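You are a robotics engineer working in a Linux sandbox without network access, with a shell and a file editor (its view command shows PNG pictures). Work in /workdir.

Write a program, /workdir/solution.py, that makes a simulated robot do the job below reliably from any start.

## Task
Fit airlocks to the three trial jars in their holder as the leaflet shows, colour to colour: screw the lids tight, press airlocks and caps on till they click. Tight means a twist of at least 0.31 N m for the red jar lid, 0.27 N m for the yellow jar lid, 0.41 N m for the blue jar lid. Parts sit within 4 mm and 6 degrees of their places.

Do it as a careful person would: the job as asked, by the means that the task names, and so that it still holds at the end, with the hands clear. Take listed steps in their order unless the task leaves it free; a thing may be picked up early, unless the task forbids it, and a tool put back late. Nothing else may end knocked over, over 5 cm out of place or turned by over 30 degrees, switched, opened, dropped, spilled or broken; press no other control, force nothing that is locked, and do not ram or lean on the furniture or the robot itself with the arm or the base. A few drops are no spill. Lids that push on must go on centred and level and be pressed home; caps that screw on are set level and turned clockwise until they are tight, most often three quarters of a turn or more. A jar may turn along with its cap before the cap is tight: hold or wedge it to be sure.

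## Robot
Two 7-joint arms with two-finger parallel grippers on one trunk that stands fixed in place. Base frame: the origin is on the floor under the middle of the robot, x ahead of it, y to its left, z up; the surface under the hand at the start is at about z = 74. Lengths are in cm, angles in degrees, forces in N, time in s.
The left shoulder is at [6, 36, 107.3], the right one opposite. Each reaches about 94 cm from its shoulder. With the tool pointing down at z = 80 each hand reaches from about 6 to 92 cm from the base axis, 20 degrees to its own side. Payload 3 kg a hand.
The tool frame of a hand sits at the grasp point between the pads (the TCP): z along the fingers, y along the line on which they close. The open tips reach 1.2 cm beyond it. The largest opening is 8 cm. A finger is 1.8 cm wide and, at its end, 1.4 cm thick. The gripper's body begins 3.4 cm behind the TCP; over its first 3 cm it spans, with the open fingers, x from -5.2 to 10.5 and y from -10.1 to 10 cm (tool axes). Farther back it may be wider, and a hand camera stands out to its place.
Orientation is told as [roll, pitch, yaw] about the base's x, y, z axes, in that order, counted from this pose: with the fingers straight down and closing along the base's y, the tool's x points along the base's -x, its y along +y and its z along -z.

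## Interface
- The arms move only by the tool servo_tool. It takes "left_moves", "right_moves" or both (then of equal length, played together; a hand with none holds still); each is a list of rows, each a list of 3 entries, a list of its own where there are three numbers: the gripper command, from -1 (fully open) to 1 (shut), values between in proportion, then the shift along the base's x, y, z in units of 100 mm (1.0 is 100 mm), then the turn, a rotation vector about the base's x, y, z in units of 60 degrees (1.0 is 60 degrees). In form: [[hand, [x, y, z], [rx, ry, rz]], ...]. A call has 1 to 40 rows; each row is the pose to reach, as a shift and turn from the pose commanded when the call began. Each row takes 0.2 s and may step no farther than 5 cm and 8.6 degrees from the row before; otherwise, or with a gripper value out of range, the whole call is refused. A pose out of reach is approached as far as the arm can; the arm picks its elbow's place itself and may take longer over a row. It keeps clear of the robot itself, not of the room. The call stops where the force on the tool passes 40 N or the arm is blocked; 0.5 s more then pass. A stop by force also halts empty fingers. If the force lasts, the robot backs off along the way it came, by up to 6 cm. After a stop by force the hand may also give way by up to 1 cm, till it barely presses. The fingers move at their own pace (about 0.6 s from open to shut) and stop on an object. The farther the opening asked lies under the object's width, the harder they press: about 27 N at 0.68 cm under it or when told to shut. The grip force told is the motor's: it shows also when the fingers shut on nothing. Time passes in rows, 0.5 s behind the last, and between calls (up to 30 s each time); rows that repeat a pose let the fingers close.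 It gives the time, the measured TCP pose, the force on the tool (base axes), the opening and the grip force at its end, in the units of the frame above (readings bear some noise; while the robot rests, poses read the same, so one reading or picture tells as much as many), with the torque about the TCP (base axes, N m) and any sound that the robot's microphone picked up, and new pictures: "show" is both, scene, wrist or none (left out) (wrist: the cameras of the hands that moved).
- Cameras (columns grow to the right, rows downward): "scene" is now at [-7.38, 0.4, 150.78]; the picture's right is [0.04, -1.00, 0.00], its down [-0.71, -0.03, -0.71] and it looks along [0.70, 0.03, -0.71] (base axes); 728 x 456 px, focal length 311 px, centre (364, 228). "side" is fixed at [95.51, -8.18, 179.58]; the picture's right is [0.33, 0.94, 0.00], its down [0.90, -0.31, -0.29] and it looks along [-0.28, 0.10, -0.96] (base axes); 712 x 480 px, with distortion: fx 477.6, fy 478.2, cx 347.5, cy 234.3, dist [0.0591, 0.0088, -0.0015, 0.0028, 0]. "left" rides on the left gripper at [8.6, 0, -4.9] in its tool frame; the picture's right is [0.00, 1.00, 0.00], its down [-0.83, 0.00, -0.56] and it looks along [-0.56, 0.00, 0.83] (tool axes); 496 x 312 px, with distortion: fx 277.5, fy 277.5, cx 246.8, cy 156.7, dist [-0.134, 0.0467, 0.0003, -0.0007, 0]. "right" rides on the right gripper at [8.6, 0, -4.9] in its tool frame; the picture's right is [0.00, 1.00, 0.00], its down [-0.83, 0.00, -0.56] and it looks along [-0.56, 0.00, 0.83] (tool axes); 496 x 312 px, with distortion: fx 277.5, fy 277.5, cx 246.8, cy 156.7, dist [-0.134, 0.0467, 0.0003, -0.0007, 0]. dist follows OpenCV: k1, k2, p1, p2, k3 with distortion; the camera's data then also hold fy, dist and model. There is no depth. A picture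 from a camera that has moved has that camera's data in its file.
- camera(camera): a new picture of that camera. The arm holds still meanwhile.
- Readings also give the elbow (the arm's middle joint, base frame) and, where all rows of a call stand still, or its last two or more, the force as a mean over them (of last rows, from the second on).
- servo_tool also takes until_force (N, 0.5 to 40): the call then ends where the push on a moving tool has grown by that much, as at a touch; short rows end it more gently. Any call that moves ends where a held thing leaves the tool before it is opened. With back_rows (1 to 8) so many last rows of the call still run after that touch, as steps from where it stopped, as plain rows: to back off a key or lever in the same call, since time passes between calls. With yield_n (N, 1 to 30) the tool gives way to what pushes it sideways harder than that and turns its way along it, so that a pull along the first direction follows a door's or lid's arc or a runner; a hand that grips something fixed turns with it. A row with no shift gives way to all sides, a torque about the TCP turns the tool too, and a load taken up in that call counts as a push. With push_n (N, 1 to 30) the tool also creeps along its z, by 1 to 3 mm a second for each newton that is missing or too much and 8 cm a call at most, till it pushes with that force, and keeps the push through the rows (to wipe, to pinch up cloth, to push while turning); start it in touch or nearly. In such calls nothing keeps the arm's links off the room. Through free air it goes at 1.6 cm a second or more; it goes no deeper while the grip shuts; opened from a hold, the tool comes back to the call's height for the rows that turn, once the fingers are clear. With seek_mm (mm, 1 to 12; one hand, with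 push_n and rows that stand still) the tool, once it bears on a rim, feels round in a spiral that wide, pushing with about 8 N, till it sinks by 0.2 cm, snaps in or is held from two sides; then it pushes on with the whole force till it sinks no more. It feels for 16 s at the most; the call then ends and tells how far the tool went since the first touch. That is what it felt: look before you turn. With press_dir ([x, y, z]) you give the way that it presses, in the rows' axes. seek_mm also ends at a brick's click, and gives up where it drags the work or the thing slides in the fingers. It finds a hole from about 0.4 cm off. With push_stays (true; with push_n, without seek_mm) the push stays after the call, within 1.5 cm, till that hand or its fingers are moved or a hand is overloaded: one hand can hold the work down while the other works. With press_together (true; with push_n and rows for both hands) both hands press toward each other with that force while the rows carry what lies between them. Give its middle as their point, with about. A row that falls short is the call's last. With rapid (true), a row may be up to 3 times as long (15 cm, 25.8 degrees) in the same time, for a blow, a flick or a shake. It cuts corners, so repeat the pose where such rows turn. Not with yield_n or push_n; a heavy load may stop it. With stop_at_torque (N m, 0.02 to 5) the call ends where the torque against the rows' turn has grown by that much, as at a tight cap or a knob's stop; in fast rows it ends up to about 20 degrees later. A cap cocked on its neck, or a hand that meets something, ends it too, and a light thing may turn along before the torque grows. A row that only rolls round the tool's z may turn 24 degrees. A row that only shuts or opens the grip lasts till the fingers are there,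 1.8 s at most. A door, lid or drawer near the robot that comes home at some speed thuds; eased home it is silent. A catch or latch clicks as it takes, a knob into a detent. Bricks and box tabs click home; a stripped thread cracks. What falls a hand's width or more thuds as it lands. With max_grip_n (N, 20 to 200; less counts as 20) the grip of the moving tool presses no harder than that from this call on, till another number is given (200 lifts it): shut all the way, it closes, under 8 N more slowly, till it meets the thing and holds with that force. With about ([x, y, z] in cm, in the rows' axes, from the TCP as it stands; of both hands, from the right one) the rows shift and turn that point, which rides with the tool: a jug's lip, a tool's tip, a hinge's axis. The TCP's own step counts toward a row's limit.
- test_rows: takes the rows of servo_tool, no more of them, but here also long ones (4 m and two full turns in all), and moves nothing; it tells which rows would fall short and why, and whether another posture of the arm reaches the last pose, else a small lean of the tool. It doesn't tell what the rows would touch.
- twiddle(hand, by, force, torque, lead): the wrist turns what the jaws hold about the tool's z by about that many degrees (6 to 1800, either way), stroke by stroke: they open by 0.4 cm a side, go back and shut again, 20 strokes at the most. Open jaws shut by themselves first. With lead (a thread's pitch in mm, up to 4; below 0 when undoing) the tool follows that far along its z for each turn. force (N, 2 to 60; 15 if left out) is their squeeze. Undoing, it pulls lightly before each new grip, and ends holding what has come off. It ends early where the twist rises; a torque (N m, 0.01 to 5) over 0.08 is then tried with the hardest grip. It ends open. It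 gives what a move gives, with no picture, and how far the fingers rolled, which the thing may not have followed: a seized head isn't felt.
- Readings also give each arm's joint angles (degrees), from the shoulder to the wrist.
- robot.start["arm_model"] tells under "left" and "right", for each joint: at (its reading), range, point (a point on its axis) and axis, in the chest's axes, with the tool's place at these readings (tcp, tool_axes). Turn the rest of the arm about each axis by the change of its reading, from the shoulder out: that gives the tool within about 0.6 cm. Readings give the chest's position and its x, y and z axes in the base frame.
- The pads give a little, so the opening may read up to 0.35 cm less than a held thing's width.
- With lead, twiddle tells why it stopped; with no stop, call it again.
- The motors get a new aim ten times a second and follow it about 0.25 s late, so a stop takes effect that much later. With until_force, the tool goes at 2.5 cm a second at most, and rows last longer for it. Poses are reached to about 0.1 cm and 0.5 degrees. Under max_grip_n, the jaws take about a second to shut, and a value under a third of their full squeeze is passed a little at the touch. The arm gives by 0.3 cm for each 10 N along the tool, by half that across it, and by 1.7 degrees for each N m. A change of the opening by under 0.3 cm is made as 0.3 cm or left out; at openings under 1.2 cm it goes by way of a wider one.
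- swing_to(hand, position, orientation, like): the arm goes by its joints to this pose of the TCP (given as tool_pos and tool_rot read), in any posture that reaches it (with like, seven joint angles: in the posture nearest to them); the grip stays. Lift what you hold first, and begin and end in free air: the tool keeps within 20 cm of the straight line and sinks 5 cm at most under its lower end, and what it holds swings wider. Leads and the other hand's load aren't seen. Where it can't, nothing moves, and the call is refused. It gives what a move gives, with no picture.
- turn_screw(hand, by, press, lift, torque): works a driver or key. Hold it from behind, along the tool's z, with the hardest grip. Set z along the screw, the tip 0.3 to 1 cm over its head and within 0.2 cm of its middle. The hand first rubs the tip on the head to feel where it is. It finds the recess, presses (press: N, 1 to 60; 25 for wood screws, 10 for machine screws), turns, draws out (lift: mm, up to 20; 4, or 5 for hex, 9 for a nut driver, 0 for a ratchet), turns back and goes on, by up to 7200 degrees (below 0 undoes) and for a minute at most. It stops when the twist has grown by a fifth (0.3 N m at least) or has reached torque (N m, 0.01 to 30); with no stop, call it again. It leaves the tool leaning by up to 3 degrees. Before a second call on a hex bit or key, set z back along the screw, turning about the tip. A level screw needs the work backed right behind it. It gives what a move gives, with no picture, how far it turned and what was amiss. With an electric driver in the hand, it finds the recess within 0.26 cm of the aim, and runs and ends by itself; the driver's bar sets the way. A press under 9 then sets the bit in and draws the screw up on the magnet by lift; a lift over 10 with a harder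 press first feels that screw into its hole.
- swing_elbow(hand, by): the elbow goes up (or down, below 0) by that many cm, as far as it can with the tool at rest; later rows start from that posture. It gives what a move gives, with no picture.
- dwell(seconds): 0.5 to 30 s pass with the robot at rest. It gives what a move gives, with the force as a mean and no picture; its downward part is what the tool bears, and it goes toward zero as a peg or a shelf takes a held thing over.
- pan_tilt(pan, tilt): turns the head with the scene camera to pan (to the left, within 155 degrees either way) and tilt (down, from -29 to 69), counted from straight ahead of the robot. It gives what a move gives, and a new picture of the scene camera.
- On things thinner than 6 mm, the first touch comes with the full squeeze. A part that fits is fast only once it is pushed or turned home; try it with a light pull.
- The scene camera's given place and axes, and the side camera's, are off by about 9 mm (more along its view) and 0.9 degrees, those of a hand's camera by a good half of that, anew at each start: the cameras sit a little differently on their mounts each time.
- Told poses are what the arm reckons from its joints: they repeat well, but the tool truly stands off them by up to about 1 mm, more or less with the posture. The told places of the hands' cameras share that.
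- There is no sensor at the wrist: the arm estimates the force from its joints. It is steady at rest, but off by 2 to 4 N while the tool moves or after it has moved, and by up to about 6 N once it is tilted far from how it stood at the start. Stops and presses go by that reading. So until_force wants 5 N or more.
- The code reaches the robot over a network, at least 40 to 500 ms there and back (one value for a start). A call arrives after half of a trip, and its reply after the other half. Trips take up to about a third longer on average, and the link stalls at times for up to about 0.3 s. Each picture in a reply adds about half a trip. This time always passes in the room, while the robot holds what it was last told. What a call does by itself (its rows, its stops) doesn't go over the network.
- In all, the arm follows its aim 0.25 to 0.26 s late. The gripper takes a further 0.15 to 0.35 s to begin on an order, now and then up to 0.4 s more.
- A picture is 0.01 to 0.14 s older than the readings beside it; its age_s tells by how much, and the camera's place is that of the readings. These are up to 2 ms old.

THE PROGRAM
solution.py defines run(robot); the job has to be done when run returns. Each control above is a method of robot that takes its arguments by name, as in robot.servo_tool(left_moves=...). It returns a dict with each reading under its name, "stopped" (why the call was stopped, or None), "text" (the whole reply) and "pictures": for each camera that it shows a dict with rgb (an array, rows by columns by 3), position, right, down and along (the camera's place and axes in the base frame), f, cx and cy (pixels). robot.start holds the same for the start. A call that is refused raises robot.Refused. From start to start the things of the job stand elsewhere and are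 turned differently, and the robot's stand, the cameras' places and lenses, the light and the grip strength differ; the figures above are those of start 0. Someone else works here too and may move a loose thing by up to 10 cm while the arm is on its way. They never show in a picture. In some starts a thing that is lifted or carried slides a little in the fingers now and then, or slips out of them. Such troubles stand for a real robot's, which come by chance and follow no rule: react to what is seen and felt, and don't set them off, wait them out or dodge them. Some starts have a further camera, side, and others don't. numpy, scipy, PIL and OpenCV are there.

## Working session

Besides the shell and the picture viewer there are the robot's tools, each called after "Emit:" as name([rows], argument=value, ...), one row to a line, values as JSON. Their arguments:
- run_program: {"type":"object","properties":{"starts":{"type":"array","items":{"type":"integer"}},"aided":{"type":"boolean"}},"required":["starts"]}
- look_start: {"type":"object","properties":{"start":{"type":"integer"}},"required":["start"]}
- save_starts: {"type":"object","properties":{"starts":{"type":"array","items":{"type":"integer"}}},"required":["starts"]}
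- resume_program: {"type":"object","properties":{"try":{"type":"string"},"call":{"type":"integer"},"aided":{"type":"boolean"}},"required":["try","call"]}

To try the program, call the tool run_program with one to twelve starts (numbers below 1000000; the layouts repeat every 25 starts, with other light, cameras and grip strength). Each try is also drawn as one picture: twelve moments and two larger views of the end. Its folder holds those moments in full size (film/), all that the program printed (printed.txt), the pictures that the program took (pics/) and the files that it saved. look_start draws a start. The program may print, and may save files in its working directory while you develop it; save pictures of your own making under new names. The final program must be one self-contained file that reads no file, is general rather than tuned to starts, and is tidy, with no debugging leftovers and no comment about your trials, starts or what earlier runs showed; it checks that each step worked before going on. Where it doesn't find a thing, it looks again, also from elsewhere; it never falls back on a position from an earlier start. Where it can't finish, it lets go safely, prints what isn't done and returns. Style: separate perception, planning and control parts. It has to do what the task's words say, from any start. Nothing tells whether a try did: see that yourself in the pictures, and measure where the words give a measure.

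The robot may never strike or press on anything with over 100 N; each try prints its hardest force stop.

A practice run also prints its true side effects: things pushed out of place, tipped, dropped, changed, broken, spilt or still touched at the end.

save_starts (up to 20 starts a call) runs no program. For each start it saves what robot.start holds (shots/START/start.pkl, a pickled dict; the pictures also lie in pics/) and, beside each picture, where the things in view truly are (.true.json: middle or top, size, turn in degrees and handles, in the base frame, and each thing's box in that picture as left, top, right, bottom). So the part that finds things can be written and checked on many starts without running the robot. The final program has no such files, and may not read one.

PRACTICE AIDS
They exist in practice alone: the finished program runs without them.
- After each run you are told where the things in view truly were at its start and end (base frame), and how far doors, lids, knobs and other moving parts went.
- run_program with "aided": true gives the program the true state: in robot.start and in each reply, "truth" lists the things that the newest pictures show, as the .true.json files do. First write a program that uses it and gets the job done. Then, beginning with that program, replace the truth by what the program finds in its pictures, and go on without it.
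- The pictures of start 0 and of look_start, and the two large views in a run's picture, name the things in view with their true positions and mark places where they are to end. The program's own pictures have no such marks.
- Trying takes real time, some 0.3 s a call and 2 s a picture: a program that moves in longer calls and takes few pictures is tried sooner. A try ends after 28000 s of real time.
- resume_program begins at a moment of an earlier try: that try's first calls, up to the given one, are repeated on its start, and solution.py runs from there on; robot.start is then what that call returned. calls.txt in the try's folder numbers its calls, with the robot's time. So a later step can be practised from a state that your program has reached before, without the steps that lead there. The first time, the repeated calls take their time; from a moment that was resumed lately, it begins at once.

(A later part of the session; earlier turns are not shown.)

```bash
cd /workdir && sed -n 1,30p runs/025_start145/dev.txt | cut -c1-220; echo ...; sed -n 136,215p runs/025_start145/dev.txt | cut -c1-220
```

```text
[40 67s w95] calibrate 18 views r0.94 [58.93  1.03 76.8 ] [59.0, 1.0, 76.8]
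[40 67s w102] fixtures [(0.74, array([ 4.96, -0.04, -2.3 ])), (0.71, array([ 13.93, -24.96,  -0.6 ])), (0.73, array([29.93, -0.01, 10.26]))]
[40 67s w132] find_parts 15s v0..17 15/15 
      red cap r0.93 at [ 73.75 -12.46  75.6 ] t0.0 ERR[-0.05  0.04 -0.  ] t0 
      blue cap r0.91 at [ 62.19 -36.4   74.6 ] t0.0 ERR[-0.01  0.   -0.  ] t0 
      yellow cap r0.90 at [ 56.79 -29.1   75.6 ] t0.0 ERR[-0.01 -0.   -0.  ] t0 
      blue lid r0.92 at [55.35 25.49 75.95] t0.0 ERR[-0.15 -0.01  0.05] t0 
      red lid r0.92 at [62.64 34.2  75.95] t0.0 ERR[-0.16  0.    0.05] t0 
      yellow lid r0.90 at [66.79 20.32 75.95] t0.0 ERR[-0.11  0.02  0.05] t0 
      red jar r0.77 at [75.2   3.86 80.41] t0.0 ERR[-0.    0.06  0.01] t0 
      blue jar r0.72 at [76.56 21.17 80.4 ] t0.0 ERR[-0.04  0.07  0.  ] t0 
      yellow jar r0.72 at [79.79 31.24 79.4 ] t0.0 ERR[-0.11  0.04  0.  ] t0 
      blue airlock r0.63 at [ 65.53 -16.93  76.65] t90.0 ERR[-0.07 -0.03 -0.05] t90 
      red airlock r0.55 at [ 68.65 -23.65  78.19] t40.6 ERR[-0.05  0.05 -0.01] t41 
      yellow airlock r0.53 at [ 65.79 -23.61  76.65] t90.0 ERR[ 0.09 -0.01  0.05] t90 
      white float r0.85 at [ 66.3  -31.56  76.65] t0.0 ERR[-0.    0.04  0.05] t0 
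      white float r0.72 at [ 79.11 -21.17  75.05] t90.0 ERR[-0.09  0.03  0.05] t90 
      white float r0.68 at [ 78.82 -28.59  75.04] t90.0 ERR[-0.08  0.01  0.04] t90
[43 94s w154]  rest v18 white float r0.72 at [ 79.27 -21.16  75.05] t90.0 ERR[0.07 0.04 0.05] t90 moved [ 0.16  0.01 -0.  ] 1
[43 94s w154]  hollow v18 end-1 -0.05 std 0.16 d14
[47 102s w165]  rest v19 white float r0.61 at [ 78.82 -28.61  75.04] t90.0 ERR[-0.08 -0.01  0.04] t90 moved [-0.   -0.02 -0.  ] 1
[47 102s w165]  hollow v19 end-1 0.93 std 0.50 d14
[47 102s w178] PLAN 4.4s red cap -> None right cost 0.56 open 5.5 w3.9 off [0.  0.  0.8] slant 0 lean 0
[48 107s w183]  way 0.1s free 3.0 n2
[53 117s w194]  rest v20 red cap r0.92 at [ 73.77 -12.48  75.59] t0.0 ERR[-0.03  0.02 -0.01] t0 moved [ 0.02 -0.02 -0.  ] 0
[55 120s w197]   feel 10 short 0.07 [ 73.84 -12.46  76.41] F [ 0.2 -0.9  0.9] None
[56 122s w200]   shut 3.81/3.90 F28.8
[58 124s w206]  held v21 red cap r0.89 at [ 73.76 -12.5   78.68] t0.3 ERR[-0.04  0.   -0.02] t1 moved [-0.02 -0.   -0.08] 0.1 w3.81
[62 135s w233]   feel 6 short 0.49 [43.82 19.98 75.28] F [ 1.  -0.9  1.3] red cap r0.89 at [43.87 20.01 74.59] t0.1 ERR[ 0.07  0.11 -0.01] t0
[64 138s w237] PLAN 0.4s red jar -> red left cost 0.10 open 7.2 w5.6 off [0.  0.  2.8] slant 0 lean 0
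...
[256 468s w902]   tw -0.41 0.39 [1.2, -0.9, -1.0] 97.0 -109.0
[257 469s w906]   tw -0.67 0.44 [0.6, -1.1, -1.1] 92.0 -110.0
[258 470s w911]   tw -0.8 0.66 [1.5, -0.7, -1.2] 87.0 -110.0
[263 476s w922]  base v45 blue/2 r0.92 [59.72 -8.51] moved [0.05 0.01] ERR[ 0.12 -0.01]
[263 476s w922] PLAN 0.3s red airlock -> red right cost 0.43 open 4.9 w3.3 off [0.6 0.  2.4] slant 30 lean 11
[269 487s w934]  rest v46 red airlock r0.46 at [ 68.48 -22.64  78.19] t40.6 ERR[0.08 0.16 0.69] t56 moved [-0.17  1.01 -0.  ] 13
[269 487s w935] PLAN 0.3s red airlock -> red right cost 0.34 open 4.9 w3.3 off [0.6 0.  2.4] slant 30 lean 11
[271 489s w939]  rest v47 red airlock r0.50 at [ 68.51 -22.67  78.19] t40.6 ERR[0.11 0.13 0.69] t56 moved [ 0.03 -0.02 -0.  ] 1
[273 492s w943]   feel 10 short 0.06 [ 67.49 -22.1   80.41] F [ 1.  -0.9  1.6] None
[274 494s w947]   shut 2.96/3.30 F28.9
[279 502s w962]  held v48 red airlock r0.43 at [59.96 10.27 93.99] t0.6 ERR[-0.04 -0.53  0.39] t16 moved [ 0.05 -0.04  0.03] 0.7 w2.96
[279 502s w962]  base v48 red/2 r0.89 [59.97 10.32] moved [ 0.06 -0.05] ERR[ 0.07 -0.08]
[281 504s w967]   feel 7 short 2.40 [59.89  9.88 94.2 ] F [ 2.1 -0.6 -0.6] red airlock r0.43 at [59.98 10.42 91.7 ] t0.5 ERR[-0.02 -0.58  0.4 ] t16
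[284 508s w974]   feel 7 short 2.42 [60.09  9.87 94.22] F [ 2.4 -0.6 -2.1] red airlock r0.43 at [60.16 10.39 91.72] t0.1 ERR[-0.04 -0.41  0.42] t19
[287 511s w981]   feel 7 short 2.42 [59.67  9.83 94.22] F [ 2.1 -0.7 -2.2] red airlock r0.43 at [59.75 10.36 91.72] t0.2 ERR[-0.05 -0.34  0.42] t20
[290 514s w988]   feel 7 short 2.33 [59.94  9.97 94.13] F [ 0.6 -0.1 -2.2] red airlock r0.43 at [60.01 10.5  91.63] t0.1 ERR[ 0.01 -0.3   0.43] t23
[293 517s w996]   feel 7 short 1.81 [59.74  9.62 93.61] F [1.7 0.3 0.4] red airlock r0.43 at [59.82 10.13 91.11] t0.2 ERR[ 0.02 -0.17  0.31] t26
[296 521s w1004]   feel 7 short 1.71 [59.79 10.02 93.51] F [ 0.3 -0.4 -1. ] red airlock r0.43 at [59.87 10.57 91.01] t0.6 ERR[ 0.07 -0.03  0.31] t31
[299 525s w1013]   feel 7 short 0.67 [60.08  9.58 92.46] F [ 1.9 -2.   0.4] red airlock r0.43 at [60.15 10.11 89.96] t0.2 ERR[0.15 0.51 0.06] t48
[301 531s w1027]   feel 22 short 0.83 [60.05  9.67 91.69] F [ 2.2 -1.4 -0.3] red airlock r0.43 at [60.12 10.2  89.19] t0.2 ERR[ 0.12  0.8  -0.21] t58
[306 541s w1041]   feel 8 short 0.05 [59.99 10.36 92.68] F [-0.5  0.3  1.8] None
[307 542s w1042]   feel 22 short 0.05 [60.   10.36 92.71] F [-0.5  0.3  1.9] None
[308 543s w1044]   feel 30 short 0.06 [59.99 10.27 92.72] F [-0.3  0.8  2.1] None
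[309 544s w1045] PRINT the red airlock doesn't click
[319 565s w1073]  fitted v49+3 red lid r0.61 at [59.69 10.58 86.59] t0.1 ERR[-0.01 -0.02 -0.01] t0 moved [-0.27  0.27 -0.01]
[319 565s w1073]  review red airlock r0.26 at [59.77 10.48 91.87] t5.8 ERR[-1.73  0.58  3.07] t90
[319 565s w1076] find_parts 3s v49..52 0/1
[358 634s w1172]  fitted v53+17 red lid r0.71 at [59.63 10.58 86.58] t0.1 ERR[-0.07 -0.02 -0.02] t0 moved [-0.32  0.2  -0.02]
[358 634s w1173]  review red airlock r0.26 at [59.72 10.38 90.91] t15.5 ERR[-1.78  0.48  2.11] t90
[358 634s w1173]  fitted v53+17 yellow lid r0.93 at [59.68  0.93 86.58] t0.1 ERR[-0.02  0.03 -0.02] t0 moved [ 0.05 -0.03 -0.02]
[358 634s w1173]  review yellow airlock r0.25 at [59.61  0.95 91.55] t19.3 ERR[-4.69 24.65 14.95] t90
[358 634s w1173]  fitted v53+17 blue lid r0.91 at [59.61 -8.49 86.57] t0.1 ERR[-0.09  0.01 -0.03] t0 moved [-0.09 -0.05 -0.03]
[358 634s w1173]  review blue airlock r0.16 at [60.09 -8.28 89.6 ] t0.1 ERR[-4.81  8.42 13.  ] t90
[358 634s w1183] find_parts 10s v53..70 8/9 
      red cap r0.92 at [43.72 19.94 74.6 ] t0.0 ERR[-0.08  0.04 -0.  ] t0 
      yellow cap r0.91 at [ 56.79 -29.1   75.6 ] t0.0 ERR[-0.01  0.    0.  ] t0 
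      blue cap r0.89 at [ 62.16 -36.4   74.59] t0.0 ERR[-0.04  0.   -0.01] t0 
      yellow airlock r0.61 at [ 64.29 -23.73  76.65] t90.0 ERR[-0.01 -0.03  0.05] t90 
      blue airlock r0.60 at [ 64.86 -16.78  76.65] t90.0 ERR[-0.04 -0.08  0.05] t90 
      white float r0.83 at [ 66.28 -31.56  76.65] t0.0 ERR[-0.02  0.04  0.05] t0 
      white float r0.71 at [ 79.11 -21.15  75.05] t90.0 ERR[-0.09  0.05  0.05] t90 
      white float r0.68 at [ 78.82 -28.57  75.04] t90.0 ERR[-0.08  0.03  0.04] t90
[361 652s w1200]  rest v71 white float r0.69 at [ 79.26 -21.17  75.05] t90.0 ERR[0.06 0.03 0.05] t90 moved [ 0.14 -0.02 -0.  ] 1
[361 652s w1200]  hollow v71 end-1 -0.03 std 0.16 d14
[365 660s w1210]  rest v72 white float r0.68 at [ 78.83 -28.62  75.04] t90.0 ERR[-0.07 -0.02  0.04] t90 moved [ 0.01 -0.05 -0.  ] 0
[365 660s w1210]  hollow v72 end-1 1.19 std 0.55 d14
[390 728s w1294]  way 0.0s free 3.0 n2
[411 783s w1367]  way 0.0s free 3.0 n2
[419 804s w1404] find_parts 5s v53..96 1/1 
      red airlock r0.38 at [80.16 56.54 75.65] t90.0 ERR[ 18.66  46.64 -13.15] t90
[419 804s w1406] PLAN 1.1s yellow airlock -> yellow right cost 0.58 open 4.9 w3.3 off [0.  0.  2.4] slant 80 lean 10
[423 815s w1417]  rest v97 yellow airlock r0.56 at [ 64.33 -23.77  76.65] t90.0 ERR[ 0.03 -0.07  0.05] t90 moved [ 0.04 -0.03 -0.  ] 1
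[425 818s w1421]   feel 10 short 0.09 [ 64.52 -26.11  76.69] F [ 0.8  0.1 -0.5] None
[426 820s w1425]   shut 3.15/3.30 F28.4
[428 823s w1434] REFUSED swing_to was refused: it found no way there; nothing moved {'position': array([ 60.,   1., 102.]), 'like': array([  10.,   45.,    9.,   77.,   60.,  105., -127.])} right [13.5, 10.2, -6.7, 113.6
[432 832s w1453]  held v98 yellow airlock r0.46 at [59.7   1.04 93.98] t1.0 ERR[ 0.1  -0.06  0.08] t1 moved [ 0.03 -0.02 -0.04] 0.8 w3.15
[434 836s w1462]   feel 7 short 0.58 [59.73  0.95 92.25] F [ 4.5 -1.6  1.1] yellow airlock r0.46 at [59.72  0.98 89.88] t0.3 ERR[ 0.12 -0.02  0.08] t1
[435 840s w1474] heard snap
[435 840s w1474]   feel 22 short 1.44 [59.72  0.96 92.09] F [ 4.3 -0.3  0. ] yellow airlock r0.46 at [59.71  0.99 89.72] t0.4 ERR[ 0.01 -0.01  0.12] t0
[438 844s w1480]  fitted v99+0 yellow airlock r0.61 at [59.8   0.86 89.6 ] t0.1 ERR[ 0.1  -0.04 -0.  ] t0 moved [ 0.17 -0.09 -0.  ]
[438 844s w1480]  base v99 yellow/3 r0.63 [59.74  0.92] moved [ 0.11 -0.04] ERR[0.04 0.02]
[438 844s w1480] PLAN 0.2s blue airlock -> blue right cost 0.45 open 4.9 w3.3 off [0.6 0.  2.4] slant 50 lean 41
[443 854s w1494]  rest v100 blue airlock r0.68 at [ 64.53 -16.83  76.65] t90.0 ERR[ 0.03 -0.03 -0.05] t90 moved [-0.32 -0.05 -0.  ] 12
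[445 857s w1497]   feel 10 short 0.04 [ 64.04 -19.15  77.26] F [ 2.8  0.9 -1.1] None
[446 859s w1500]   shut 3.18/3.30 F28.6
[451 870s w1524]  held v101 blue airlock r0.74 at [59.71 -8.41 93.96] t0.7 ERR[ 0.01 -0.01  0.06] t1 moved [ 0.06 -0.03  0.03] 0.7 w3.18
[451 870s w1524]  base v101 blue/2 r0.95 [59.78 -8.54] moved [ 0.09 -0.09] ERR[ 0.18 -0.04]
[453 874s w1533]   feel 7 short 0.50 [60.34 -8.81 92.25] F [2.2 1.1 2. ] blue airlock r0.74 at [59.82 -8.51 89.8 ] t0.2 ERR[ 0.12 -0.01 -0.  ] t0
[454 878s w1542] heard snap
[454 878s w1542]   feel 22 short 1.50 [60.38 -8.8  92.15] F [1.8 0.6 2.3] blue airlock r0.74 at [59.86 -8.5  89.7 ] t0.3 ERR[ 0.06 -0.    0.1 ] t0
[457 881s w1547]  fitted v102+0 blue airlock r0.53 at [59.66 -8.45 89.6 ] t0.1 ERR[-0.04  0.15  0.  ] t0 moved [-0.12  0.09  0.  ]
[457 881s w1547]  base v102 blue/3 r0.51 [59.74 -8.55] moved [-0.04 -0.  ] ERR[0.04 0.05]
[457 881s w1547] PLAN 0.2s red airlock -> red left cost 0.28 open 4.9 w3.3 off [0.  0.  2.4] slant 50 lean 40
[463 892s w1574]  rest v103 red airlock r0.21 at [80.48 56.27 75.65] t90.0 ERR[ 18.98  46.37 -13.15] t90 moved [ 0.32 -0.27 -0.  ] 5
[463 892s w1574] PRINT the red airlock isn't where it was
[474 915s w1647] find_parts 1s v104..107 0/1
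[513 983s w1734]  fitted v108+17 red lid r0.69 at [59.66 10.58 86.6 ] t0.1 ERR[-0.04 -0.02 -0.  ] t0 moved [-0.31  0.21 -0.  ]
[513 983s w1734]  review red airlock r0.23 at [60.27 10.65 89.6 ] t0.1 ERR[-1.23  0.75  0.8 ] t90
[513 983s w1734]  fitted v108+17 yellow lid r0.67 at [59.63  0.95 86.59] t0.1 ERR[-0.07  0.05 -0.01] t0 moved [-0.13  0.04 -0.01]
[513 983s w1735]  review white float r0.43 at [59.66  0.95 92.49] t25.9 ERR[-19.54  22.15  17.49] t90
```

```bash
cd /workdir && cat src/9_job.py
```

```text
# ======================================================================== control: handling the parts

ENTERED = {JAR: 0.7, LID: 0.85, AIRLOCK: 0.8, FLOAT: 0.5, CAP: 0.6}  # a part this near its seat has passed the rim
TAPS = np.vstack([np.zeros(3), circles([(0, 0.24)], 6)[[0, 3, 1, 4, 2, 5]]])
STROKE = 290  # of the wrist; two of them take a lid down its thread


def look_at_loose(bench, part, view, trust=0.0):
    """Updates a loose part from a close view; tells whether it lies about as it was thought to."""
    view = unconfused(bench, part, view)
    if view.shows(part.hull()).mean() < 0.35:
        return True
    seen = see_resting(part, view)
    shift = np.linalg.norm(seen.centre - part.centre)
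    if seen.rating < (SURE + 0.1 * (shift > 2.5) if shift > 1.5 else part.kind.likely * (1 - trust * (shift < 0.4))):
        bench.loose.remove(part)
        bench.ghosts.append(part)
        raise Lost(f"the {part} isn't where it was", part.centre)
    seen = closed_end_up(seen, view)
    same = shift < 0.7 and angle_between(seen.axis, part.axis) < 12
    part.centre, part.rot, part.upright = seen.centre, shortest_turn(part.axis, seen.axis) @ part.rot, seen.upright
    return same


def look_closer(cell, part):
    """Makes sure of a float, and looks along it till it is clear which end is which."""
    for view in cell.look_round(part.centre, bearing(part.axis) + np.array([0, 180]), 15, 14):
        look_at_loose(cell.bench, part, view)
        if part.upright > 0.4:
            return


def squared(held):
    """A part as the jaws leave it: if they close on its sides, it lies midway and flat between them."""
    if abs(held.axis[1]) > 0.6:
        return held
    spin = shortest_turn(held.axis, unit(held.axis * [1, 0, 1]))
    return replace(held, centre=spin @ held.centre * [1, 0, 1], rot=spin @ held.rot)


def take(cell, part, stance):
    """Grips a part and gives the arm; None where a closer look calls for another plan."""
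    cell.arms[stance.side].open(stance.opening)
    arm = cell.stand_by(stance)
    position, rot = part.local(stance.position), part.rot.T @ stance.rot
    if not look_at_loose(cell.bench, part, arm.look(), trust=0.2):
        return None
    stance = replace(stance, position=part.world(position), rot=part.rot @ rot)
    arm.move(stance.position + 0.6 * stance.back, stance.rot)
    cell.bench.loose.remove(part)
    try:
        if arm.feel(stance.position, 10) > 0.45:
            raise Mishap(f"the hand met something on its way to the {part}")
        arm.shut(stance.grasp.width)
    except Mishap as mishap:
        let_go(arm, stance)
        raise Lost(str(mishap), part.centre) from None
    arm.held, arm.source = squared(part.in_tool(arm.position, arm.rot)), stance
    return arm


def look_at_held(arm):
    view = arm.look()
    arm.held = see_held(arm.held, view)
    if arm.held.upright < 0.3:  # the hand's shadow makes this view the less telling one
        arm.held = closed_end_up(arm.held, view.from_tool())
    return view


def let_go(arm, stance):
    arm.open(stance.opening)
    arm.move(arm.position + stance.back)


def put_aside(cell, arm):
    """Sets the held part down on a free spot, else where it came from."""
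    if arm.position[2] < TABLE + 22:
        arm.move(arm.position + 3 * UP)
    look_at_held(arm)
    places = set_down(cell.bench, arm.held, arm.grasp)
    stance = best_stance({arm.side: arm.kinematics}, cell.room(), places) or arm.source
    cell.travel(arm, stance.position + 2.5 * UP, stance.rot, stance.joints)
    arm.feel(stance.position - 0.9 * UP, 6, 0.4)
    part = arm.load
    let_go(arm, stance)
    cell.bench.loose.append(cell.bench.settled(part))


def look_at_stack(cell, colour, view):
    if not follow_base(cell.bench, colour, view):
        raise Mishap(f"the {colour} stack isn't as it was left")


def wound_back(arm, stance):
    """The same stance with the wrist turned back as far as it goes, ready to screw a lid on."""
    joints = np.r_[stance.joints[:6], arm.kinematics.wound]
    spin = arm.kinematics.forward(joints)[1][0] @ stance.rot.T
    spin = shortest_turn(spin @ UP, UP) @ spin
    middle = stance.position + stance.rot @ arm.held.centre
    return replace(stance, position=middle + spin @ (stance.position - middle), rot=spin @ stance.rot, joints=joints)


def line_up(cell, arm, colour):
    """Brings the held part over its seat, by pictures that show both.

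    Gives the stance that seats it, and how far over that stance it would meet a rim.
    """
    kind, stance = arm.held.kind, None
    for _ in range(5):
        if not stance:
            places = at_seat(cell.bench.seat(kind, colour), arm.grasp)
            stance = best_stance({arm.side: arm.kinematics}, cell.room(), places)
            if not stance:
                raise Mishap(f"the {arm.held} can't be fitted as it is held")
            stance = wound_back(arm, stance) if kind is LID else stance
            cell.stand_by(stance)
            rise = (stance.position + stance.rot @ arm.held.centre - cell.bench.seat(kind, colour).centre)[2]
        look_at_stack(cell, colour, look_at_held(arm).without([arm.load.hull(0.1)]))
        tilt = angle_between(arm.load.axis, UP)
        rot = shortest_turn(arm.load.axis, UP) @ arm.rot
        position = cell.bench.seat(kind, colour).centre + rise * UP - rot @ arm.held.centre
        if tilt > 7 or np.linalg.norm(position - stance.position) > 1.0:
            stance = None
            continue
        settled = tilt < 2.5 and np.linalg.norm((position - arm.position)[:2]) < 0.3
        stance = replace(stance, position=position, rot=rot)
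        if settled:
            return stance, TOUCH[kind] - rise
        arm.move(position + stance.back - UP, rot)
    raise Mishap(f"the {arm.held} can't be lined up with its seat")


def lower_in(cell, arm, colour):
    """Lowers the held part into its seat, tapping round about where it meets a rim. Gives the stance."""
    kind = arm.held.kind
    if np.linalg.norm(arm.load.centre - cell.bench.seat(kind, colour).centre) < ENTERED[kind]:
        return arm.source
    arm.move(arm.position + 3 * UP)
    for spread in (1, 1.9):
        stance, touch = line_up(cell, arm, colour)
        for tap in TAPS[int(spread > 1):] * spread:
            arm.move(stance.position + tap + (touch + 0.45) * UP, stance.rot)
            arm.feel(stance.position + tap - (kind is not FLOAT) * 0.3 * UP, 7, 0.3)
            if arm.position[2] - stance.position[2] < ENTERED[kind]:
                return stance
            arm.move(np.r_[arm.position[:2], stance.position[2] + touch + 0.45])
        arm.move(stance.position + stance.back)
    raise Mishap(f"the {arm.held} doesn't go into its seat")


def screw_down(arm, seat):
    """Turns the held lid down its thread in two strokes, with a new grip wherever the old one won't do."""
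    centred = replace(arm.held, centre=0.45 * UP)
    for _ in range(2):
        back = np.degrees(abs(arm.joints[6] - arm.kinematics.wound))
        if back > 18 or np.linalg.norm(arm.held.centre[:2]) > 0.35:
            arm.open(7.4)
            arm.roll(-back)
            arm.move(seat.centre + 0.8 * UP)
            arm.shut(2 * LID.widest)
            arm.held = centred
        arm.roll(STROKE, push_n=9)


def press_home(cell, arm, part):
    """Presses on a part's top with the fingertips till it clicks, or bears the full push at its place."""
    tips = replace(across(part.kind, part.kind.half + 1.2, 0), width=2.0)
    stance = best_stance({arm.side: arm.kinematics}, cell.room(), at_seat(part, tips))
    if not stance:
        raise Mishap(f"the {part} can't be pressed home")
    arm.open(tips.width)
    cell.travel(arm, stance.position + 2.5 * UP, stance.rot, stance.joints)
    for force, step in ((8, 0.3), (22, 0.08), (30, 0.08)):
        if not cell.link.clicked:
            short = arm.feel(stance.position - 2 * UP, force, step)
    arm.move(stance.position + 3 * UP)
    if not cell.link.clicked and abs(short - 2) > 0.2:
        raise Lost(f"the {part} doesn't click", part.centre)


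def check_fitted(cell, arm, colour):
    """Looks whether a stack's top part sits as it should; from above, where a first picture leaves a doubt."""
    part = cell.bench.stacks[colour][-1]
    for view in chain([arm.look()], cell.look_round(part.centre, (0, 120, 240), -10, 17)):
        if see_fitted(part, [view]).seen:
            return look_at_stack(cell, colour, view)
    cell.bench.stacks[colour].pop()
    raise Lost(f"the {part} isn't seen in its place", part.centre)


def fit_held(cell, arm, colour):
    """Fits the held part to a stack."""
    kind, cell.link.clicked = arm.held.kind, False
    stance = lower_in(cell, arm, colour)
    seat = cell.bench.seat(kind, colour)
    try:
        if kind is LID:
            screw_down(arm, seat)
        elif kind in (AIRLOCK, CAP) and not cell.link.clicked:
            arm.feel(arm.position - 1.6 * UP, 22, 0.08)
    finally:
        let_go(arm, stance)
    if kind in (AIRLOCK, CAP) and not cell.link.clicked:
        press_home(cell, arm, seat)
    cell.bench.stacks[colour].append(seat)
    check_fitted(cell, arm, colour)


def twist_tight(upper, lower, lid, ahead):
    """Turns a lid in small steps against the hand that holds its jar, till both feel enough twist."""
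    def turned(degrees):
        return turn(UP, degrees) @ ahead @ tool_axes(180, 18)

    def twist():
        return (upper.read("moment")[2] - lower.read("moment")[2]) / 2

    position, need = lid.centre + 0.5 * UP, TIGHT[lid.colour]
    for _ in range(16):
        upper.move(position + 1.5 * UP, turned(20))
        if upper.feel(position, 10) > 0.4:
            raise Mishap(f"the hand met something on its way to the {lid}")
        upper.shut(2 * LID.widest)
        idle, felt = twist(), [0.0] * 6
        for degrees in range(15, -26, -5):
            upper.move(position, turned(degrees))
            felt.append(twist() - idle)
            if np.mean(felt[-2:]) > need + 0.15 or np.mean(felt[-6:]) > need + 0.05:
                return
        upper.open(7.4)
    raise Mishap(f"the {lid} doesn't get tight")


def tighten(cell, colour):
    """Tightens a lid with the hand on its side of the robot while the other one holds the jar."""
    lid, ahead = cell.bench.stacks[colour][-1], cell.bench.holder.rot
    upper, lower = sorted(cell.arms.values(), key=lambda arm: -SIDES[arm.side] * lid.centre[1])
    if lower.position[2] > lid.centre[2] + 3:
        cell.park(lower)
    for arm in (upper, lower):
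        arm.open(7.4)
    cell.travel(upper, lid.centre + 6.5 * UP, turn(UP, 20) @ ahead @ tool_axes(180, 18))
    look_at_stack(cell, colour, upper.look())
    before, grip = (lid.centre + ahead @ offset for offset in ([-10, 0, 0.5], [-0.7, 0, -2.5]))
    cell.travel(lower, before, ahead @ tool_axes(0, 90) @ HALF_ROLL)
    lower.move(grip - 4.5 * ahead[:, 0])
    try:
        if lower.feel(grip, 10) > 0.4:
            raise Mishap(f"the hand met something on its way to the {colour} jar")
        lower.shut(2 * JAR.widest)
        twist_tight(upper, lower, lid, ahead)
    finally:
        for arm in (upper, lower):
            arm.open(7.4)
        upper.move(upper.position + 6 * UP)
        lower.move(before)
    look_at_stack(cell, colour, upper.look())


# ======================================================================== the job

STEPS = (JAR, LID, "tighten", AIRLOCK, FLOAT, CAP)
PATIENCE = 5  # mishaps that one step of one stack may have


class Job:
    """Takes the three stacks through the leaflet's steps, all of them through one step before the next."""

    def __init__(self, robot):
        self.cell = Cell(robot)
        self.tight = set()  # lids
        self.mishaps = Counter()
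        self.surveys = 0
        self.in_reach = set()  # parts that the stacks won't wall in

    @property
    def bench(self):
        return self.cell.bench

    def step_of(self, colour):
        stack = self.bench.stacks[colour] if self.bench else []
        return len(stack) + any(part in self.tight for part in stack)

    def open_steps(self):
        """The next step of each stack that is neither finished nor given up."""
        steps = {colour: self.step_of(colour) for colour in COLOURS}
        return {colour: step for colour, step in steps.items()
                if step < len(STEPS) and self.mishaps[colour, step] < PATIENCE}

    def missing(self):
        """The (kind, colour)s that are neither fitted nor known to lie somewhere."""
        kit = Counter((kind, "white" if kind is FLOAT else colour) for kind in SEATS for colour in COLOURS)
        return list((kit - Counter((part.kind, part.colour) for part in self.bench.parts)).elements())

    def find(self, views, area):
        """Looks for the missing parts in some pictures; tells whether none is missing any more."""
        for part in find_parts(self.bench, views, self.missing(), area):
            if part.kind is FLOAT and (abs(part.axis[2]) < 0.8 or part.rating < 0.7):
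                with suppress(Lost):
                    look_closer(self.cell, part)
        return not self.missing()

    def survey(self):
        """Looks at the whole bench, each time from somewhat other places, and farther afield for what is missing."""
        self.surveys += 1
        views = self.cell.survey(aside=(0, 14, -14)[(self.surveys - 1) % 3])
        area = self.bench.holder.world(grid(np.arange(-34, 38, 0.6), np.arange(-66, 66, 0.6), [0]))[:, :2]
        if not self.find(views, area):
            for spot in self.bench.holder.world(grid((-18, 16), (40, 12, -12, -40), [-2])):
                views += self.cell.look_round(spot, (0, 120, 240))
            self.find(views, area)

    def search_near(self, point):
        """Looks for the missing parts round a point, and then everywhere."""
        views, steps = list(self.cell.look_round(np.r_[point[:2], TABLE + 4], distance=30)), np.arange(-16, 16, 0.6)
        for colour in COLOURS:
            if np.linalg.norm((self.bench.seat(JAR, colour).centre - point)[:2]) < 6:
                review_stack(self.bench, colour, views)
        if len(views) < 2 or not self.find(views, point[:2] + grid(steps, steps)):
            self.survey()

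    def plan_move(self, parts):
        """The first of the parts that can be taken and put aside, and the stance for it."""
        for part in parts:
            stance = plan_taking(self.cell.models, self.cell.room(part), part, moving_grasps(part.kind),
                                 partial(set_down, self.bench, part))
            if stance:
                return part, stance, None
        return None

    def plan(self, kind, colours):
        """What to take next, the stance for it, and the stack that it goes to (None: it is put aside)."""
        cell, bench = self.cell, self.bench
        later = [part for part in bench.loose if STEPS.index(part.kind) > STEPS.index(kind) and part not in self.in_reach]
        self.in_reach.update(part for part in later if not walled_in(cell.models, bench, part))
        early = self.plan_move(part for part in later if part not in self.in_reach)
        if early:
            return early
        parts = [part for part in bench.loose if part.kind is kind and part.colour in (*colours, "white")]
        parts.sort(key=lambda part: (part.centre[2] < TABLE + 8, abs(part.axis[2]) > 0.95, -round(part.centre[2])))
        for part in parts:
            colour = part.colour if kind is not FLOAT else min(
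                colours, key=lambda colour: np.linalg.norm(bench.seat(kind, colour).centre - part.centre))
            stance = plan_taking(cell.models, cell.room(part), part, fitting_grasps(kind),
                                 partial(at_seat, bench.seat(kind, colour)))
            if stance:
                return part, stance, colour
        neighbours = [other for other in bench.loose if other not in parts
                      and any(np.linalg.norm(other.centre - part.centre) < 11 for part in parts)]
        return self.plan_move(parts + neighbours)

    def carry(self, kind, colours):
        """Moves one part, to its stack or aside."""
        plan = self.plan(kind, colours)
        if not plan:
            raise Mishap(f"no {kind.name} for the {' or '.join(colours)} stack is found and in reach")
        part, stance, colour = plan
        self.working_on = [colour] if colour else colours
        arm = take(self.cell, part, stance)
        if arm and colour:
            stance.grasp.cost += 0.4  # so that another one is tried if this one fails
            fit_held(self.cell, arm, colour)
            stance.grasp.cost -= 0.4
            return
        if arm:
            put_aside(self.cell, arm)
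        self.count_mishap(0.2)

    def count_mishap(self, weight=1.0):
        for colour in self.working_on:
            self.mishaps[colour, self.step_of(colour)] += weight

    def free_hands(self):
        """Puts down what the hands hold, and opens them."""
        for arm in self.cell.arms.values():
            with suppress(Mishap):
                if arm.held:
                    put_aside(self.cell, arm)
            with suppress(Mishap):
                if arm.held:
                    arm.feel(np.r_[arm.position[:2], TABLE], 10)
                arm.open()

    def work(self):
        search = self.survey
        while steps := self.open_steps():
            first = min(steps.values())
            colours = self.working_on = [colour for colour, step in steps.items() if step == first]
            try:
                if search:
                    search()
                    search = None
                elif STEPS[first] == "tighten":
                    self.working_on = colours[:1]
                    tighten(self.cell, colours[0])
                    self.tight.add(self.bench.stacks[colours[0]][-1])
                else:
                    self.carry(STEPS[first], colours)
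            except Mishap as mishap:
                print(mishap)
                lost = isinstance(mishap, Lost)
                self.count_mishap(0.5 if lost else 1.0)
                self.free_hands()
                search = partial(self.search_near, mishap.place) if lost else self.survey

    def finish(self):
        self.free_hands()
        for arm in self.cell.arms.values():
            with suppress(Mishap):
                self.cell.park(arm)
        for colour in COLOURS:
            left = [getattr(step, "name", "lid's tightening") for step in STEPS[self.step_of(colour):]]
            print(f"{colour} stack:", f"not done: {', '.join(left)}" if left else "done")


def run(robot):
    job = Job(robot)
    try:
        job.work()
    finally:
        job.finish()
```

```bash
cd /workdir && cat src/4_see.py
```

```text
# ======================================================================== perception: finding things

LEVEL = dict(shift=(5, 5, 0.002), tilt=(0.01, 0.01, 20))
SEATED = dict(shift=(0.2, 0.2, 0.02), tilt=0.4)
LIKELY, SURE = 0.33, 0.58  # ratings
HOLLOW = 0.22  # the hollowness from which a float's end is its open one
SEED_HEIGHTS = {CAP: (0.8, 1.8), LID: (1.2, 2.2), JAR: (2.8, 3.8), AIRLOCK: (1.6, 2.6, 3.4), FLOAT: (1.0, 1.8, 2.6)}


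def upright_rots(low, high, step):
    return turn(UP, np.arange(low, high + 1e-6, step))


def best_pose(shape, rots, centres, views, gap):
    scores = contrast(shape, rots, centres, views, gap)
    k, m = np.unravel_index(scores.argmax(), scores.shape)
    return Thing(shape, centres[k], rots[m], scores[k, m])


def find_fixture(views, tone, size, height, area, rots, window):
    """A box that stands on the table with its middle at a height, somewhere in an area."""
    def near(seed, rots, steps):
        thing = best_pose(block(tone, size, min(max(size) / 12, 2.0)), rots, seed + grid(steps, steps, [0]), views, 1.0)
        thing.shape = block(tone, size)
        fit([(thing, views, belief(**LEVEL))], (3, 2, 1, 0.5, 0.3))
        thing.rating = rate(thing, views)
        return thing

    points = np.c_[area, np.full(len(area), height)]
    seeds = peaks(points, vote(views, tone, points, window)[0], 0.25, 7, 6)
    found = sorted((near(seed, rots, np.arange(-5, 5.1)) for seed in seeds), key=lambda thing: -thing.rating)
    found += [near(thing.centre, thing.rot[None], np.arange(-10, 10.1, 0.7)) for thing in found[:2]]
    return max(found, key=lambda thing: thing.rating, default=None)


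def measure_cast(camera, views, holder):
    """Sets a camera's colour cast from the grey mat round the holder."""
    points = holder.world(grid(np.arange(-6, 16), np.arange(-29, 30), [-HOLDER_SIZE[2] / 2]))
    points = points[np.any(np.abs(holder.local(points)) > HOLDER_SIZE / 2 + 4, 1)]
    samples = []
    for view in views:
        columns, rows = np.int32(view.project(points[view.shows(points)])).T
        samples.append(np.stack(view.chroma()[:2], -1)[rows, columns])
        vars(view).pop("tones", None)
    camera.cast = np.clip(camera.cast + np.median(np.concatenate(samples), 0), -0.25, 0.25)


def calibrate(holder, views):
    """Finds the holder's exact pose and how the hands' cameras sit, from the holder and the fingers."""
    cameras = list({id(view.camera): view.camera for view in views}.values())
    for camera in cameras:
        camera.offset = np.zeros(6)
        measure_cast(camera, [view for view in views if view.camera is camera], holder)
    fit([(holder, views, belief(**LEVEL))], (4, 2))
    close = [view.from_tool() for view in views]
    for view in close:
        view.clear = np.full_like(view.rgb[..., 0], 255)
    shape = holder_shape()
    holder.shape = shape[shape.point[:, 2] > HOLDER_SIZE[2] / 2 - 0.01]
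    pads = Thing(pad_shape(views[0].opening), np.zeros(3), np.eye(3))
    fit([(holder, views, belief(**LEVEL))], (1.5, 1, 0.6, 0.4), cameras)
    fit([(holder, views, belief(**LEVEL)), (pads, close, belief(1e-4, 1e-3))], (0.35, 0.25, 0.2), cameras)
    for view in views:
        vars(view).pop("clear", None)
    holder.rating = rate(holder, views)


def find_mat(views, holder):
    """The dark mat that the holder stands on."""
    steps, play, shape = np.arange(-60, 60, 0.5), (MAT_SIZE - HOLDER_SIZE) / 2, block("mat", MAT_SIZE)
    dark = vote(views, "mat", holder.world(grid(steps, steps, [-HOLDER_SIZE[2] / 2])))[0]
    dark = np.uint8(255 * dark).reshape(len(steps), -1).T
    rim = shape[shape.point[:, 2] > 0.4 * MAT_SIZE[2]]
    poses = grid(np.arange(-play[0], play[0]), np.arange(-play[1], play[1]), np.arange(-16, 17, 2))
    inside, outside = (placed(rim.point + side * rim.outward, poses * [1, 1, 0], turn(UP, poses[:, 2]))[..., :2]
                       for side in (-1, 1))
    scores = (View.sample(dark, 2 * (inside - steps[0])) - View.sample(dark, 2 * (outside - steps[0]))).mean(1)
    mats = [Thing(shape, np.r_[holder.world(pose)[:2], TABLE + MAT_SIZE[2] / 2], holder.rot @ turn(UP, pose[2]))
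            for pose in peaks(poses, scores, -1, 2.5, 5)]
    return best_fit([(mat, belief(**LEVEL), 0) for mat in mats], views)


@dataclass
class Bench:
    """What is known of the workplace."""
    holder: Thing
    mat: Thing
    rack: Thing
    leaflet: Thing
    loose: list = field(default_factory=list)
    ghosts: list = field(default_factory=list)  # parts that a closer look didn't bear out
    stacks: dict = field(default_factory=lambda: {colour: [] for colour in COLOURS})

    @property
    def parts(self):
        return sum(self.stacks.values(), self.loose)

    @property
    def blocks(self):
        return (self.holder, HOLDER_SIZE), (self.rack, RACK_SIZE)

    def seat(self, kind, colour):
        """A part as it will stand once it is fitted to the stack of a colour."""
        hole, stack = self.holder.world(HOLES[colour]), self.stacks[colour]
        middle = stack[0].centre if stack else hole
        return Part.at(kind, "white" if kind is FLOAT else colour, np.r_[middle[:2], hole[2] + SEATS[kind]], UP)

    def floors(self, point, doubt=0.0):
        """The heights of what a thing near a point may lie on."""
        mat, holder = (np.min(size[:2] / 2 - np.abs(thing.local(point)[:2]))
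                       for thing, size in ((self.mat, MAT_SIZE), (self.holder, HOLDER_SIZE)))
        levels = TABLE + np.cumsum([0, MAT_SIZE[2], HOLDER_SIZE[2]])
        return levels[[mat < doubt, mat >= -doubt and holder < doubt, holder >= -doubt]]

    def settled(self, part):
        """A part as it comes to rest, if it is let go about level and just over its floor."""
        axis = unit(part.axis * (UP if abs(part.axis[2]) > 0.7 else 1 - UP))
        centre = np.r_[part.centre[:2], self.floors(part.centre)[0] + part.kind.reach_down(axis[2])]
        if angle_between(axis, part.axis) > 12 or abs(centre[2] - part.centre[2]) > 0.8:
            return part
        return replace(part, centre=centre, rot=shortest_turn(part.axis, axis) @ part.rot)

    def free(self, points, parts):
        """Which points lie in no fixture and none of the parts, and not behind the leaflet."""
        sheet = self.leaflet.local(points)
        free = (sheet[:, 0] < -0.6) | (np.abs(sheet[:, 1]) > LEAFLET_SIZE[1] / 2 + 0.3)
        free &= np.any(np.abs(self.holder.local(points)) > HOLDER_SIZE / 2 + 0.2, 1)
        for part in parts:
            free &= part.distance(points) > 0.6
        return free


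def find_fixtures(views, holder):
    """The bench, or None if one of its fixtures isn't made out."""
    area = holder.centre + grid(np.arange(-25, 45), np.arange(-50, 50), [0])
    area = area[np.any(np.abs(holder.local(area)) > HOLDER_SIZE / 2 + 3, 1), :2]
    rack = find_fixture(views, "wood", RACK_SIZE, TABLE + 2.2, area, upright_rots(-90, 90, 10), 2.5)
    leaning = upright_rots(-45, 45, 5) @ turn(Y, LEAFLET_LEAN)
    leaflet = find_fixture(views, "white", LEAFLET_SIZE, TABLE + 13.05, area, leaning, 15)
    fixtures = find_mat(views, holder), rack, leaflet
    return Bench(holder, *fixtures) if all(thing and thing.rating > 0.3 for thing in fixtures) else None


def nearest_views(views, point, count=8):
    showing = [view for view in views if view.shows(point[None])[0]]
    return sorted(showing, key=lambda view: np.linalg.norm(view.position - point))[:count]


def rests(kind, bench, point):
    """The ways to rest flat near a point: (rotations, height of the middle)."""
    ways = []
    for floor in bench.floors(point, 1.5):
        ways.append((np.eye(3)[None], floor + kind.half))
        if kind.half > kind.widest:
            ways.append((upright_rots(0, 350, 10) @ turn(Y, 90), floor + kind.widest))
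    if kind is AIRLOCK:
        ways[0] = np.eye(3)[None], TABLE + 5.3  # it stands only with its stem in the rack
    return [(rots, z) for rots, z in ways if kind is JAR or abs(z + kind.anchor * rots[0, 2, 2] - point[2]) < 2.2]


def guess_poses(kind, colour, seed, bench, views):
    """Likely poses of a part whose colour lies at the seed, each with the belief in it."""
    shape, guesses = kind.shape(colour, 0.7).moved(-kind.anchor * UP), []
    for rots, z in rests(kind, bench, seed):
        centres = grid(*(seed[:2, None] + np.linspace(-1, 1, 9) * (2.4 if kind is JAR else 1.2)), [z + kind.anchor * rots[0, 2, 2]])
        guesses.append((best_pose(shape, rots, centres, views, 0.3), belief((1, 1, 0.01), (0.05, 0.05, 20))))
    axes = directions(240, -0.45) if kind is AIRLOCK else directions(80, 0)
    rots, centres = np.array([frame_along(axis) for axis in axes]), seed + grid(*[[-0.6, 0, 0.6]] * 3)
    lowest = centres[:, 2:] - kind.anchor * axes[:, 2] - kind.reach_down(axes[:, 2])
    floors = bench.floors(seed, kind.half + 2)
    scores = contrast(shape, rots, centres, views, 0.3) - 0.15 * np.abs(lowest - np.clip(lowest, floors[0], floors[-1]))
    for axis in peaks(axes, scores.max(0), -1, 0.6, 3 if kind is AIRLOCK else 1):
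        k = np.argmax(axes @ axis)
        guesses.append((Thing(shape, centres[scores[:, k].argmax()], rots[k]), belief(1, 15)))
    guesses = [(Part.at(kind, colour, pose.centre - kind.anchor * pose.rot[:, 2], pose.rot[:, 2]), firm)
               for pose, firm in guesses]
    return guesses + [(part.flipped(), firm) for part, firm in guesses if kind is JAR and part.axis[2] < 0.5]


def explain(kind, colour, seed, bench, views):
    """Poses that might explain the pictures at a seed. Those that float or sink are rated down."""
    views = nearest_views(views, seed)
    for part, firm in guess_poses(kind, colour, seed, bench, views):
        fit([(part, views, firm)], (0.8, 0.5, 0.35, 0.25))
        lowest = part.centre[2] - kind.reach_down(part.axis[2])
        gap = min(abs(lowest - floor) for floor in bench.floors(part.centre, kind.half + 1))
        part.rating = rate(part, views) - (0 if firm[2, 2] > 10 else 0.03 + min(0.15 * gap, 0.12))
        part.rating -= 0.1 * sum(ghost.kind is kind and ghost.distance(part.centre) < 0.5 for ghost in bench.ghosts)
        yield part


def candidates(bench, views, kind, colour, count, area):
    """Poses for parts of one sort, from the patches of their colour that no known part accounts for."""
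    points = np.concatenate([np.c_[area, np.full(len(area), TABLE + z)] for z in SEED_HEIGHTS[kind]])
    points[np.all(np.abs(bench.holder.local(points)[:, :2]) < HOLDER_SIZE[:2] / 2, 1), 2] += HOLDER_SIZE[2]
    points = points[bench.free(points, bench.parts)]
    known = [part.hull(0.3) for part in bench.parts if part.colour == colour]
    known += [bench.holder.world(hole + DOT + circles([(0, 1.2)])) for hole in HOLES.values()]
    rest = [view.without(known) for view in views]
    inner, shown = vote(rest, colour, points, kind.patch)
    patch = (inner - vote(rest, colour, points, 2.2 * kind.patch)[0]) * (shown >= 2)
    found = []
    for seed in peaks(points, patch, 0.02, 2.5, 30 if kind is FLOAT else 8):
        sure = [part for part in found if part.rating > SURE]
        if len(peaks(np.array([part.centre for part in sure]), np.ones(len(sure)), 0, 2, count)) == count:
            break
        if bench.free(seed[None], sure)[0]:
            found += explain(kind, colour, seed, bench, rest)
    return found


def find_parts(bench, views, wanted, area):
    """The parts of the wanted (kind, colour)s that lie in an area; they are added to the bench."""
    missing, found = list(wanted), []
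    for kind in SEED_HEIGHTS:
        colours = [colour for sort, colour in wanted if sort is kind]
        pool = [part for colour in dict.fromkeys(colours)
                for part in candidates(bench, views, kind, colour, colours.count(colour), area)]
        for part in sorted(pool, key=lambda part: -part.rating):
            apart = all(other.distance(part.along(kind.half / 4)) > 0.3 for other in bench.parts)
            if (kind, part.colour) in missing and part.seen and apart and bench.free(part.centre[None], [])[0]:
                missing.remove((kind, part.colour))
                found.append(part)
                bench.loose.append(part)
    return found


def unconfused(bench, part, view):
    """A view without the things that may hide a loose part or be taken for it."""
    far = np.linalg.norm(part.centre - view.position)
    hulls = [other.hull() for other in bench.parts if other is not part
             and (other.kind is part.kind is FLOAT or np.linalg.norm(other.centre - view.position) < far - 2)]
    for thing, size in bench.blocks:
        eye, middle = thing.local(np.array([view.position, part.centre]))
        if not np.any((eye * middle > 0) & (np.minimum(abs(eye), abs(middle)) > size / 2)):
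            hulls.append(thing.world(corners(-size / 2, size / 2)))
    return view.without(hulls)


def see_resting(part, view):
    """A part on the bench, as a close view shows it. It may have rolled or been pushed a little."""
    level, steps = belief((0.5, 0.5, 0.01), (0.1, 0.1, 10)), np.arange(-4, 4.1, 0.4)
    moved = best_pose(part.kind.shape(part.colour, 0.7), upright_rots(-20, 20, 10) @ part.rot,
                      part.centre + grid(steps, steps, [0]), [view], 0.3)
    starts = [(part, 0), (replace(part, centre=moved.centre, rot=moved.rot), 0.05)]
    if part.kind in (JAR, AIRLOCK) and abs(part.axis[2]) < 0.7:
        starts.append((part.flipped(), 0.12))
    return best_fit([(start, level, handicap) for start, handicap in starts] + [(part, belief(0.5, 8), 0.15)], [view])


def see_held(held, view):
    """A part between the fingers, in the tool's frame. Only a clear sight makes it count as slid or swung."""
    down = unit(-view.tool[1][2] * [1, 0, 1] + 1e-6)
    starts = [(0, slide, 1.5, 0.25) for slide in (0, 0.7, 1.4, 2.2, 3)]
    if abs(held.axis @ unit(held.centre - LENS)) < 0.85:  # seen end on, a swing can't be told
        starts += [(swing, slide, 8, 0.35) for swing, slide in product((0, -14, 14, -32, 32), (0, 1))]
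    trials = [(replace(held, centre=turn(Y, swing) @ held.centre + slide * down, rot=turn(Y, swing) @ held.rot),
               belief((0.4, 0.04, 0.4), (0.7, doubt, 0.7)), handicap) for swing, slide, doubt, handicap in starts]
    unmoved, views = (held, belief((0.05, 0.03, 0.05), 0.7), 0), [view.from_tool()]
    near = best_fit([unmoved], views)
    seen = near if near.rating > 0.75 else best_fit([unmoved] + trials, views)
    return seen if seen.rating > SURE else near if near.rating > LIKELY else held


def see_fitted(part, views):
    """A part of a stack, where it should sit."""
    return best_fit([(part, belief(**SEATED), 0)], nearest_views(views, part.centre))


def follow_base(bench, colour, view):
    """Updates what the next part of a stack goes on. False if the view shows that it isn't there."""
    stack = bench.stacks[colour]
    base, firm = bench.holder, belief((0.1, 0.1, 0.002), (0.01, 0.01, 0.2))
    if stack:
        parts = [part for part in stack if part.kind in (LID, AIRLOCK)] or stack
        first, *rest = (part.shape.moved(part.centre - stack[0].centre) for part in parts)
        base, sight = Thing(sum(rest, first), stack[0].centre, np.eye(3)), unit(parts[0].centre - view.position)
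        doubt, steep = 0.15 if rest else 0.3, np.clip(-1.5 * sight[2], 0.2, 1)  # a flat view tells little of distance
        firm = belief((steep * doubt, doubt, 0.02), 0.4, turn(UP, bearing(sight)))
    if view.shows(base.world(base.shape.point)).mean() < 0.2:
        return True
    seen = best_fit([(base, firm, 0)], [view])
    if seen.rating > LIKELY:
        for thing in stack or [base]:
            thing.centre = np.r_[seen.centre[:2], thing.centre[2]]
    return seen.rating > 0.2


def hollowness(part, view, end):
    """How hollow one end (1 or -1) of a float looks, by its shading; None if the view doesn't show it well."""
    def light(points):
        return np.log(view.sample(view.smooth, view.project(points)).mean(1) + 0.02)

    middle, normal = part.along(end * FLOAT.half), end * part.axis
    sight = unit(view.position - middle)
    aside = unit(np.cross(normal, sight) + 1e-6)
    face = np.array([np.cross(aside, normal), aside])
    rim, inner = (circles([(0, radius)], 24)[:, :2] for radius in (0.95, 0.55))
    shown = view.shows(middle + rim @ face) & view.shows(middle + inner @ face)
    if normal @ sight < 0.4 or shown.sum() < 14:
        return None
    rim, inner = rim[shown], inner[shown]
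    inside = light(middle + inner @ face)
    nearer, across = np.linalg.lstsq(np.c_[inner, np.ones(len(inner))], inside, rcond=None)[0][:2]
    return (np.mean(np.abs(light(middle + rim @ face) - inside)) + abs(across) - nearer) / 2


def closed_end_up(part, view):
    """A part with its axis toward its closed end, if it is a float, by all that has been seen of its ends."""
    for end in (1, -1) if part.kind is FLOAT else ():
        hollow = hollowness(part, view, end)
        if hollow is not None:
            part = replace(part, upright=part.upright + end * np.clip(1 - hollow / HOLLOW, -1.5, 1))
    return part.flipped() if part.upright < -0.3 else part


def follow_holder(bench, guess, views):
    """Finds the holder anew near a guess and takes the stacks along."""
    old, holder = bench.holder, replace(bench.holder, centre=guess.centre, rot=guess.rot)
    fit([(holder, views, belief(**LEVEL))], (3, 1.5, 0.6, 0.3))
    if rate(holder, views) > LIKELY:
        bench.holder = holder
        for part in sum(bench.stacks.values(), []):
            part.centre = holder.world(old.local(part.centre))


def review_stack(bench, colour, views):
    """Strikes off a stack's lid or jar if it has gone, and looks whether its next part has been left on it."""
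    stack = bench.stacks[colour]
    if len(nearest_views(views, bench.seat(LID, colour).centre)) < 3:
        return
    while stack and see_fitted(stack[:2][-1], views).rating < 0.3:
        del stack[len(stack[:2]) - 1:]
    for kind in list(SEATS)[len(stack):][:1]:
        seat, leans = bench.seat(kind, colour), ((0, 0), (0, 15), (120, 15), (240, 15))
        perched = [(replace(seat, centre=seat.along(share * TOUCH[kind]), rot=turn(UP, heading) @ turn(Y, lean)),
                    belief(0.6, 10), 0.05) for share in (0.4, 1) for heading, lean in leans]
        part = best_fit([(seat, belief(**SEATED), 0)] + perched, nearest_views(views, seat.centre, 5))
        if part.rating > kind.likely + 0.04 and bench.free(part.centre[None], bench.loose)[0]:
            home = kind in (JAR, FLOAT) and np.linalg.norm(part.centre - seat.centre) < 0.5
            (stack if home else bench.loose).append(seat if home else part)
```

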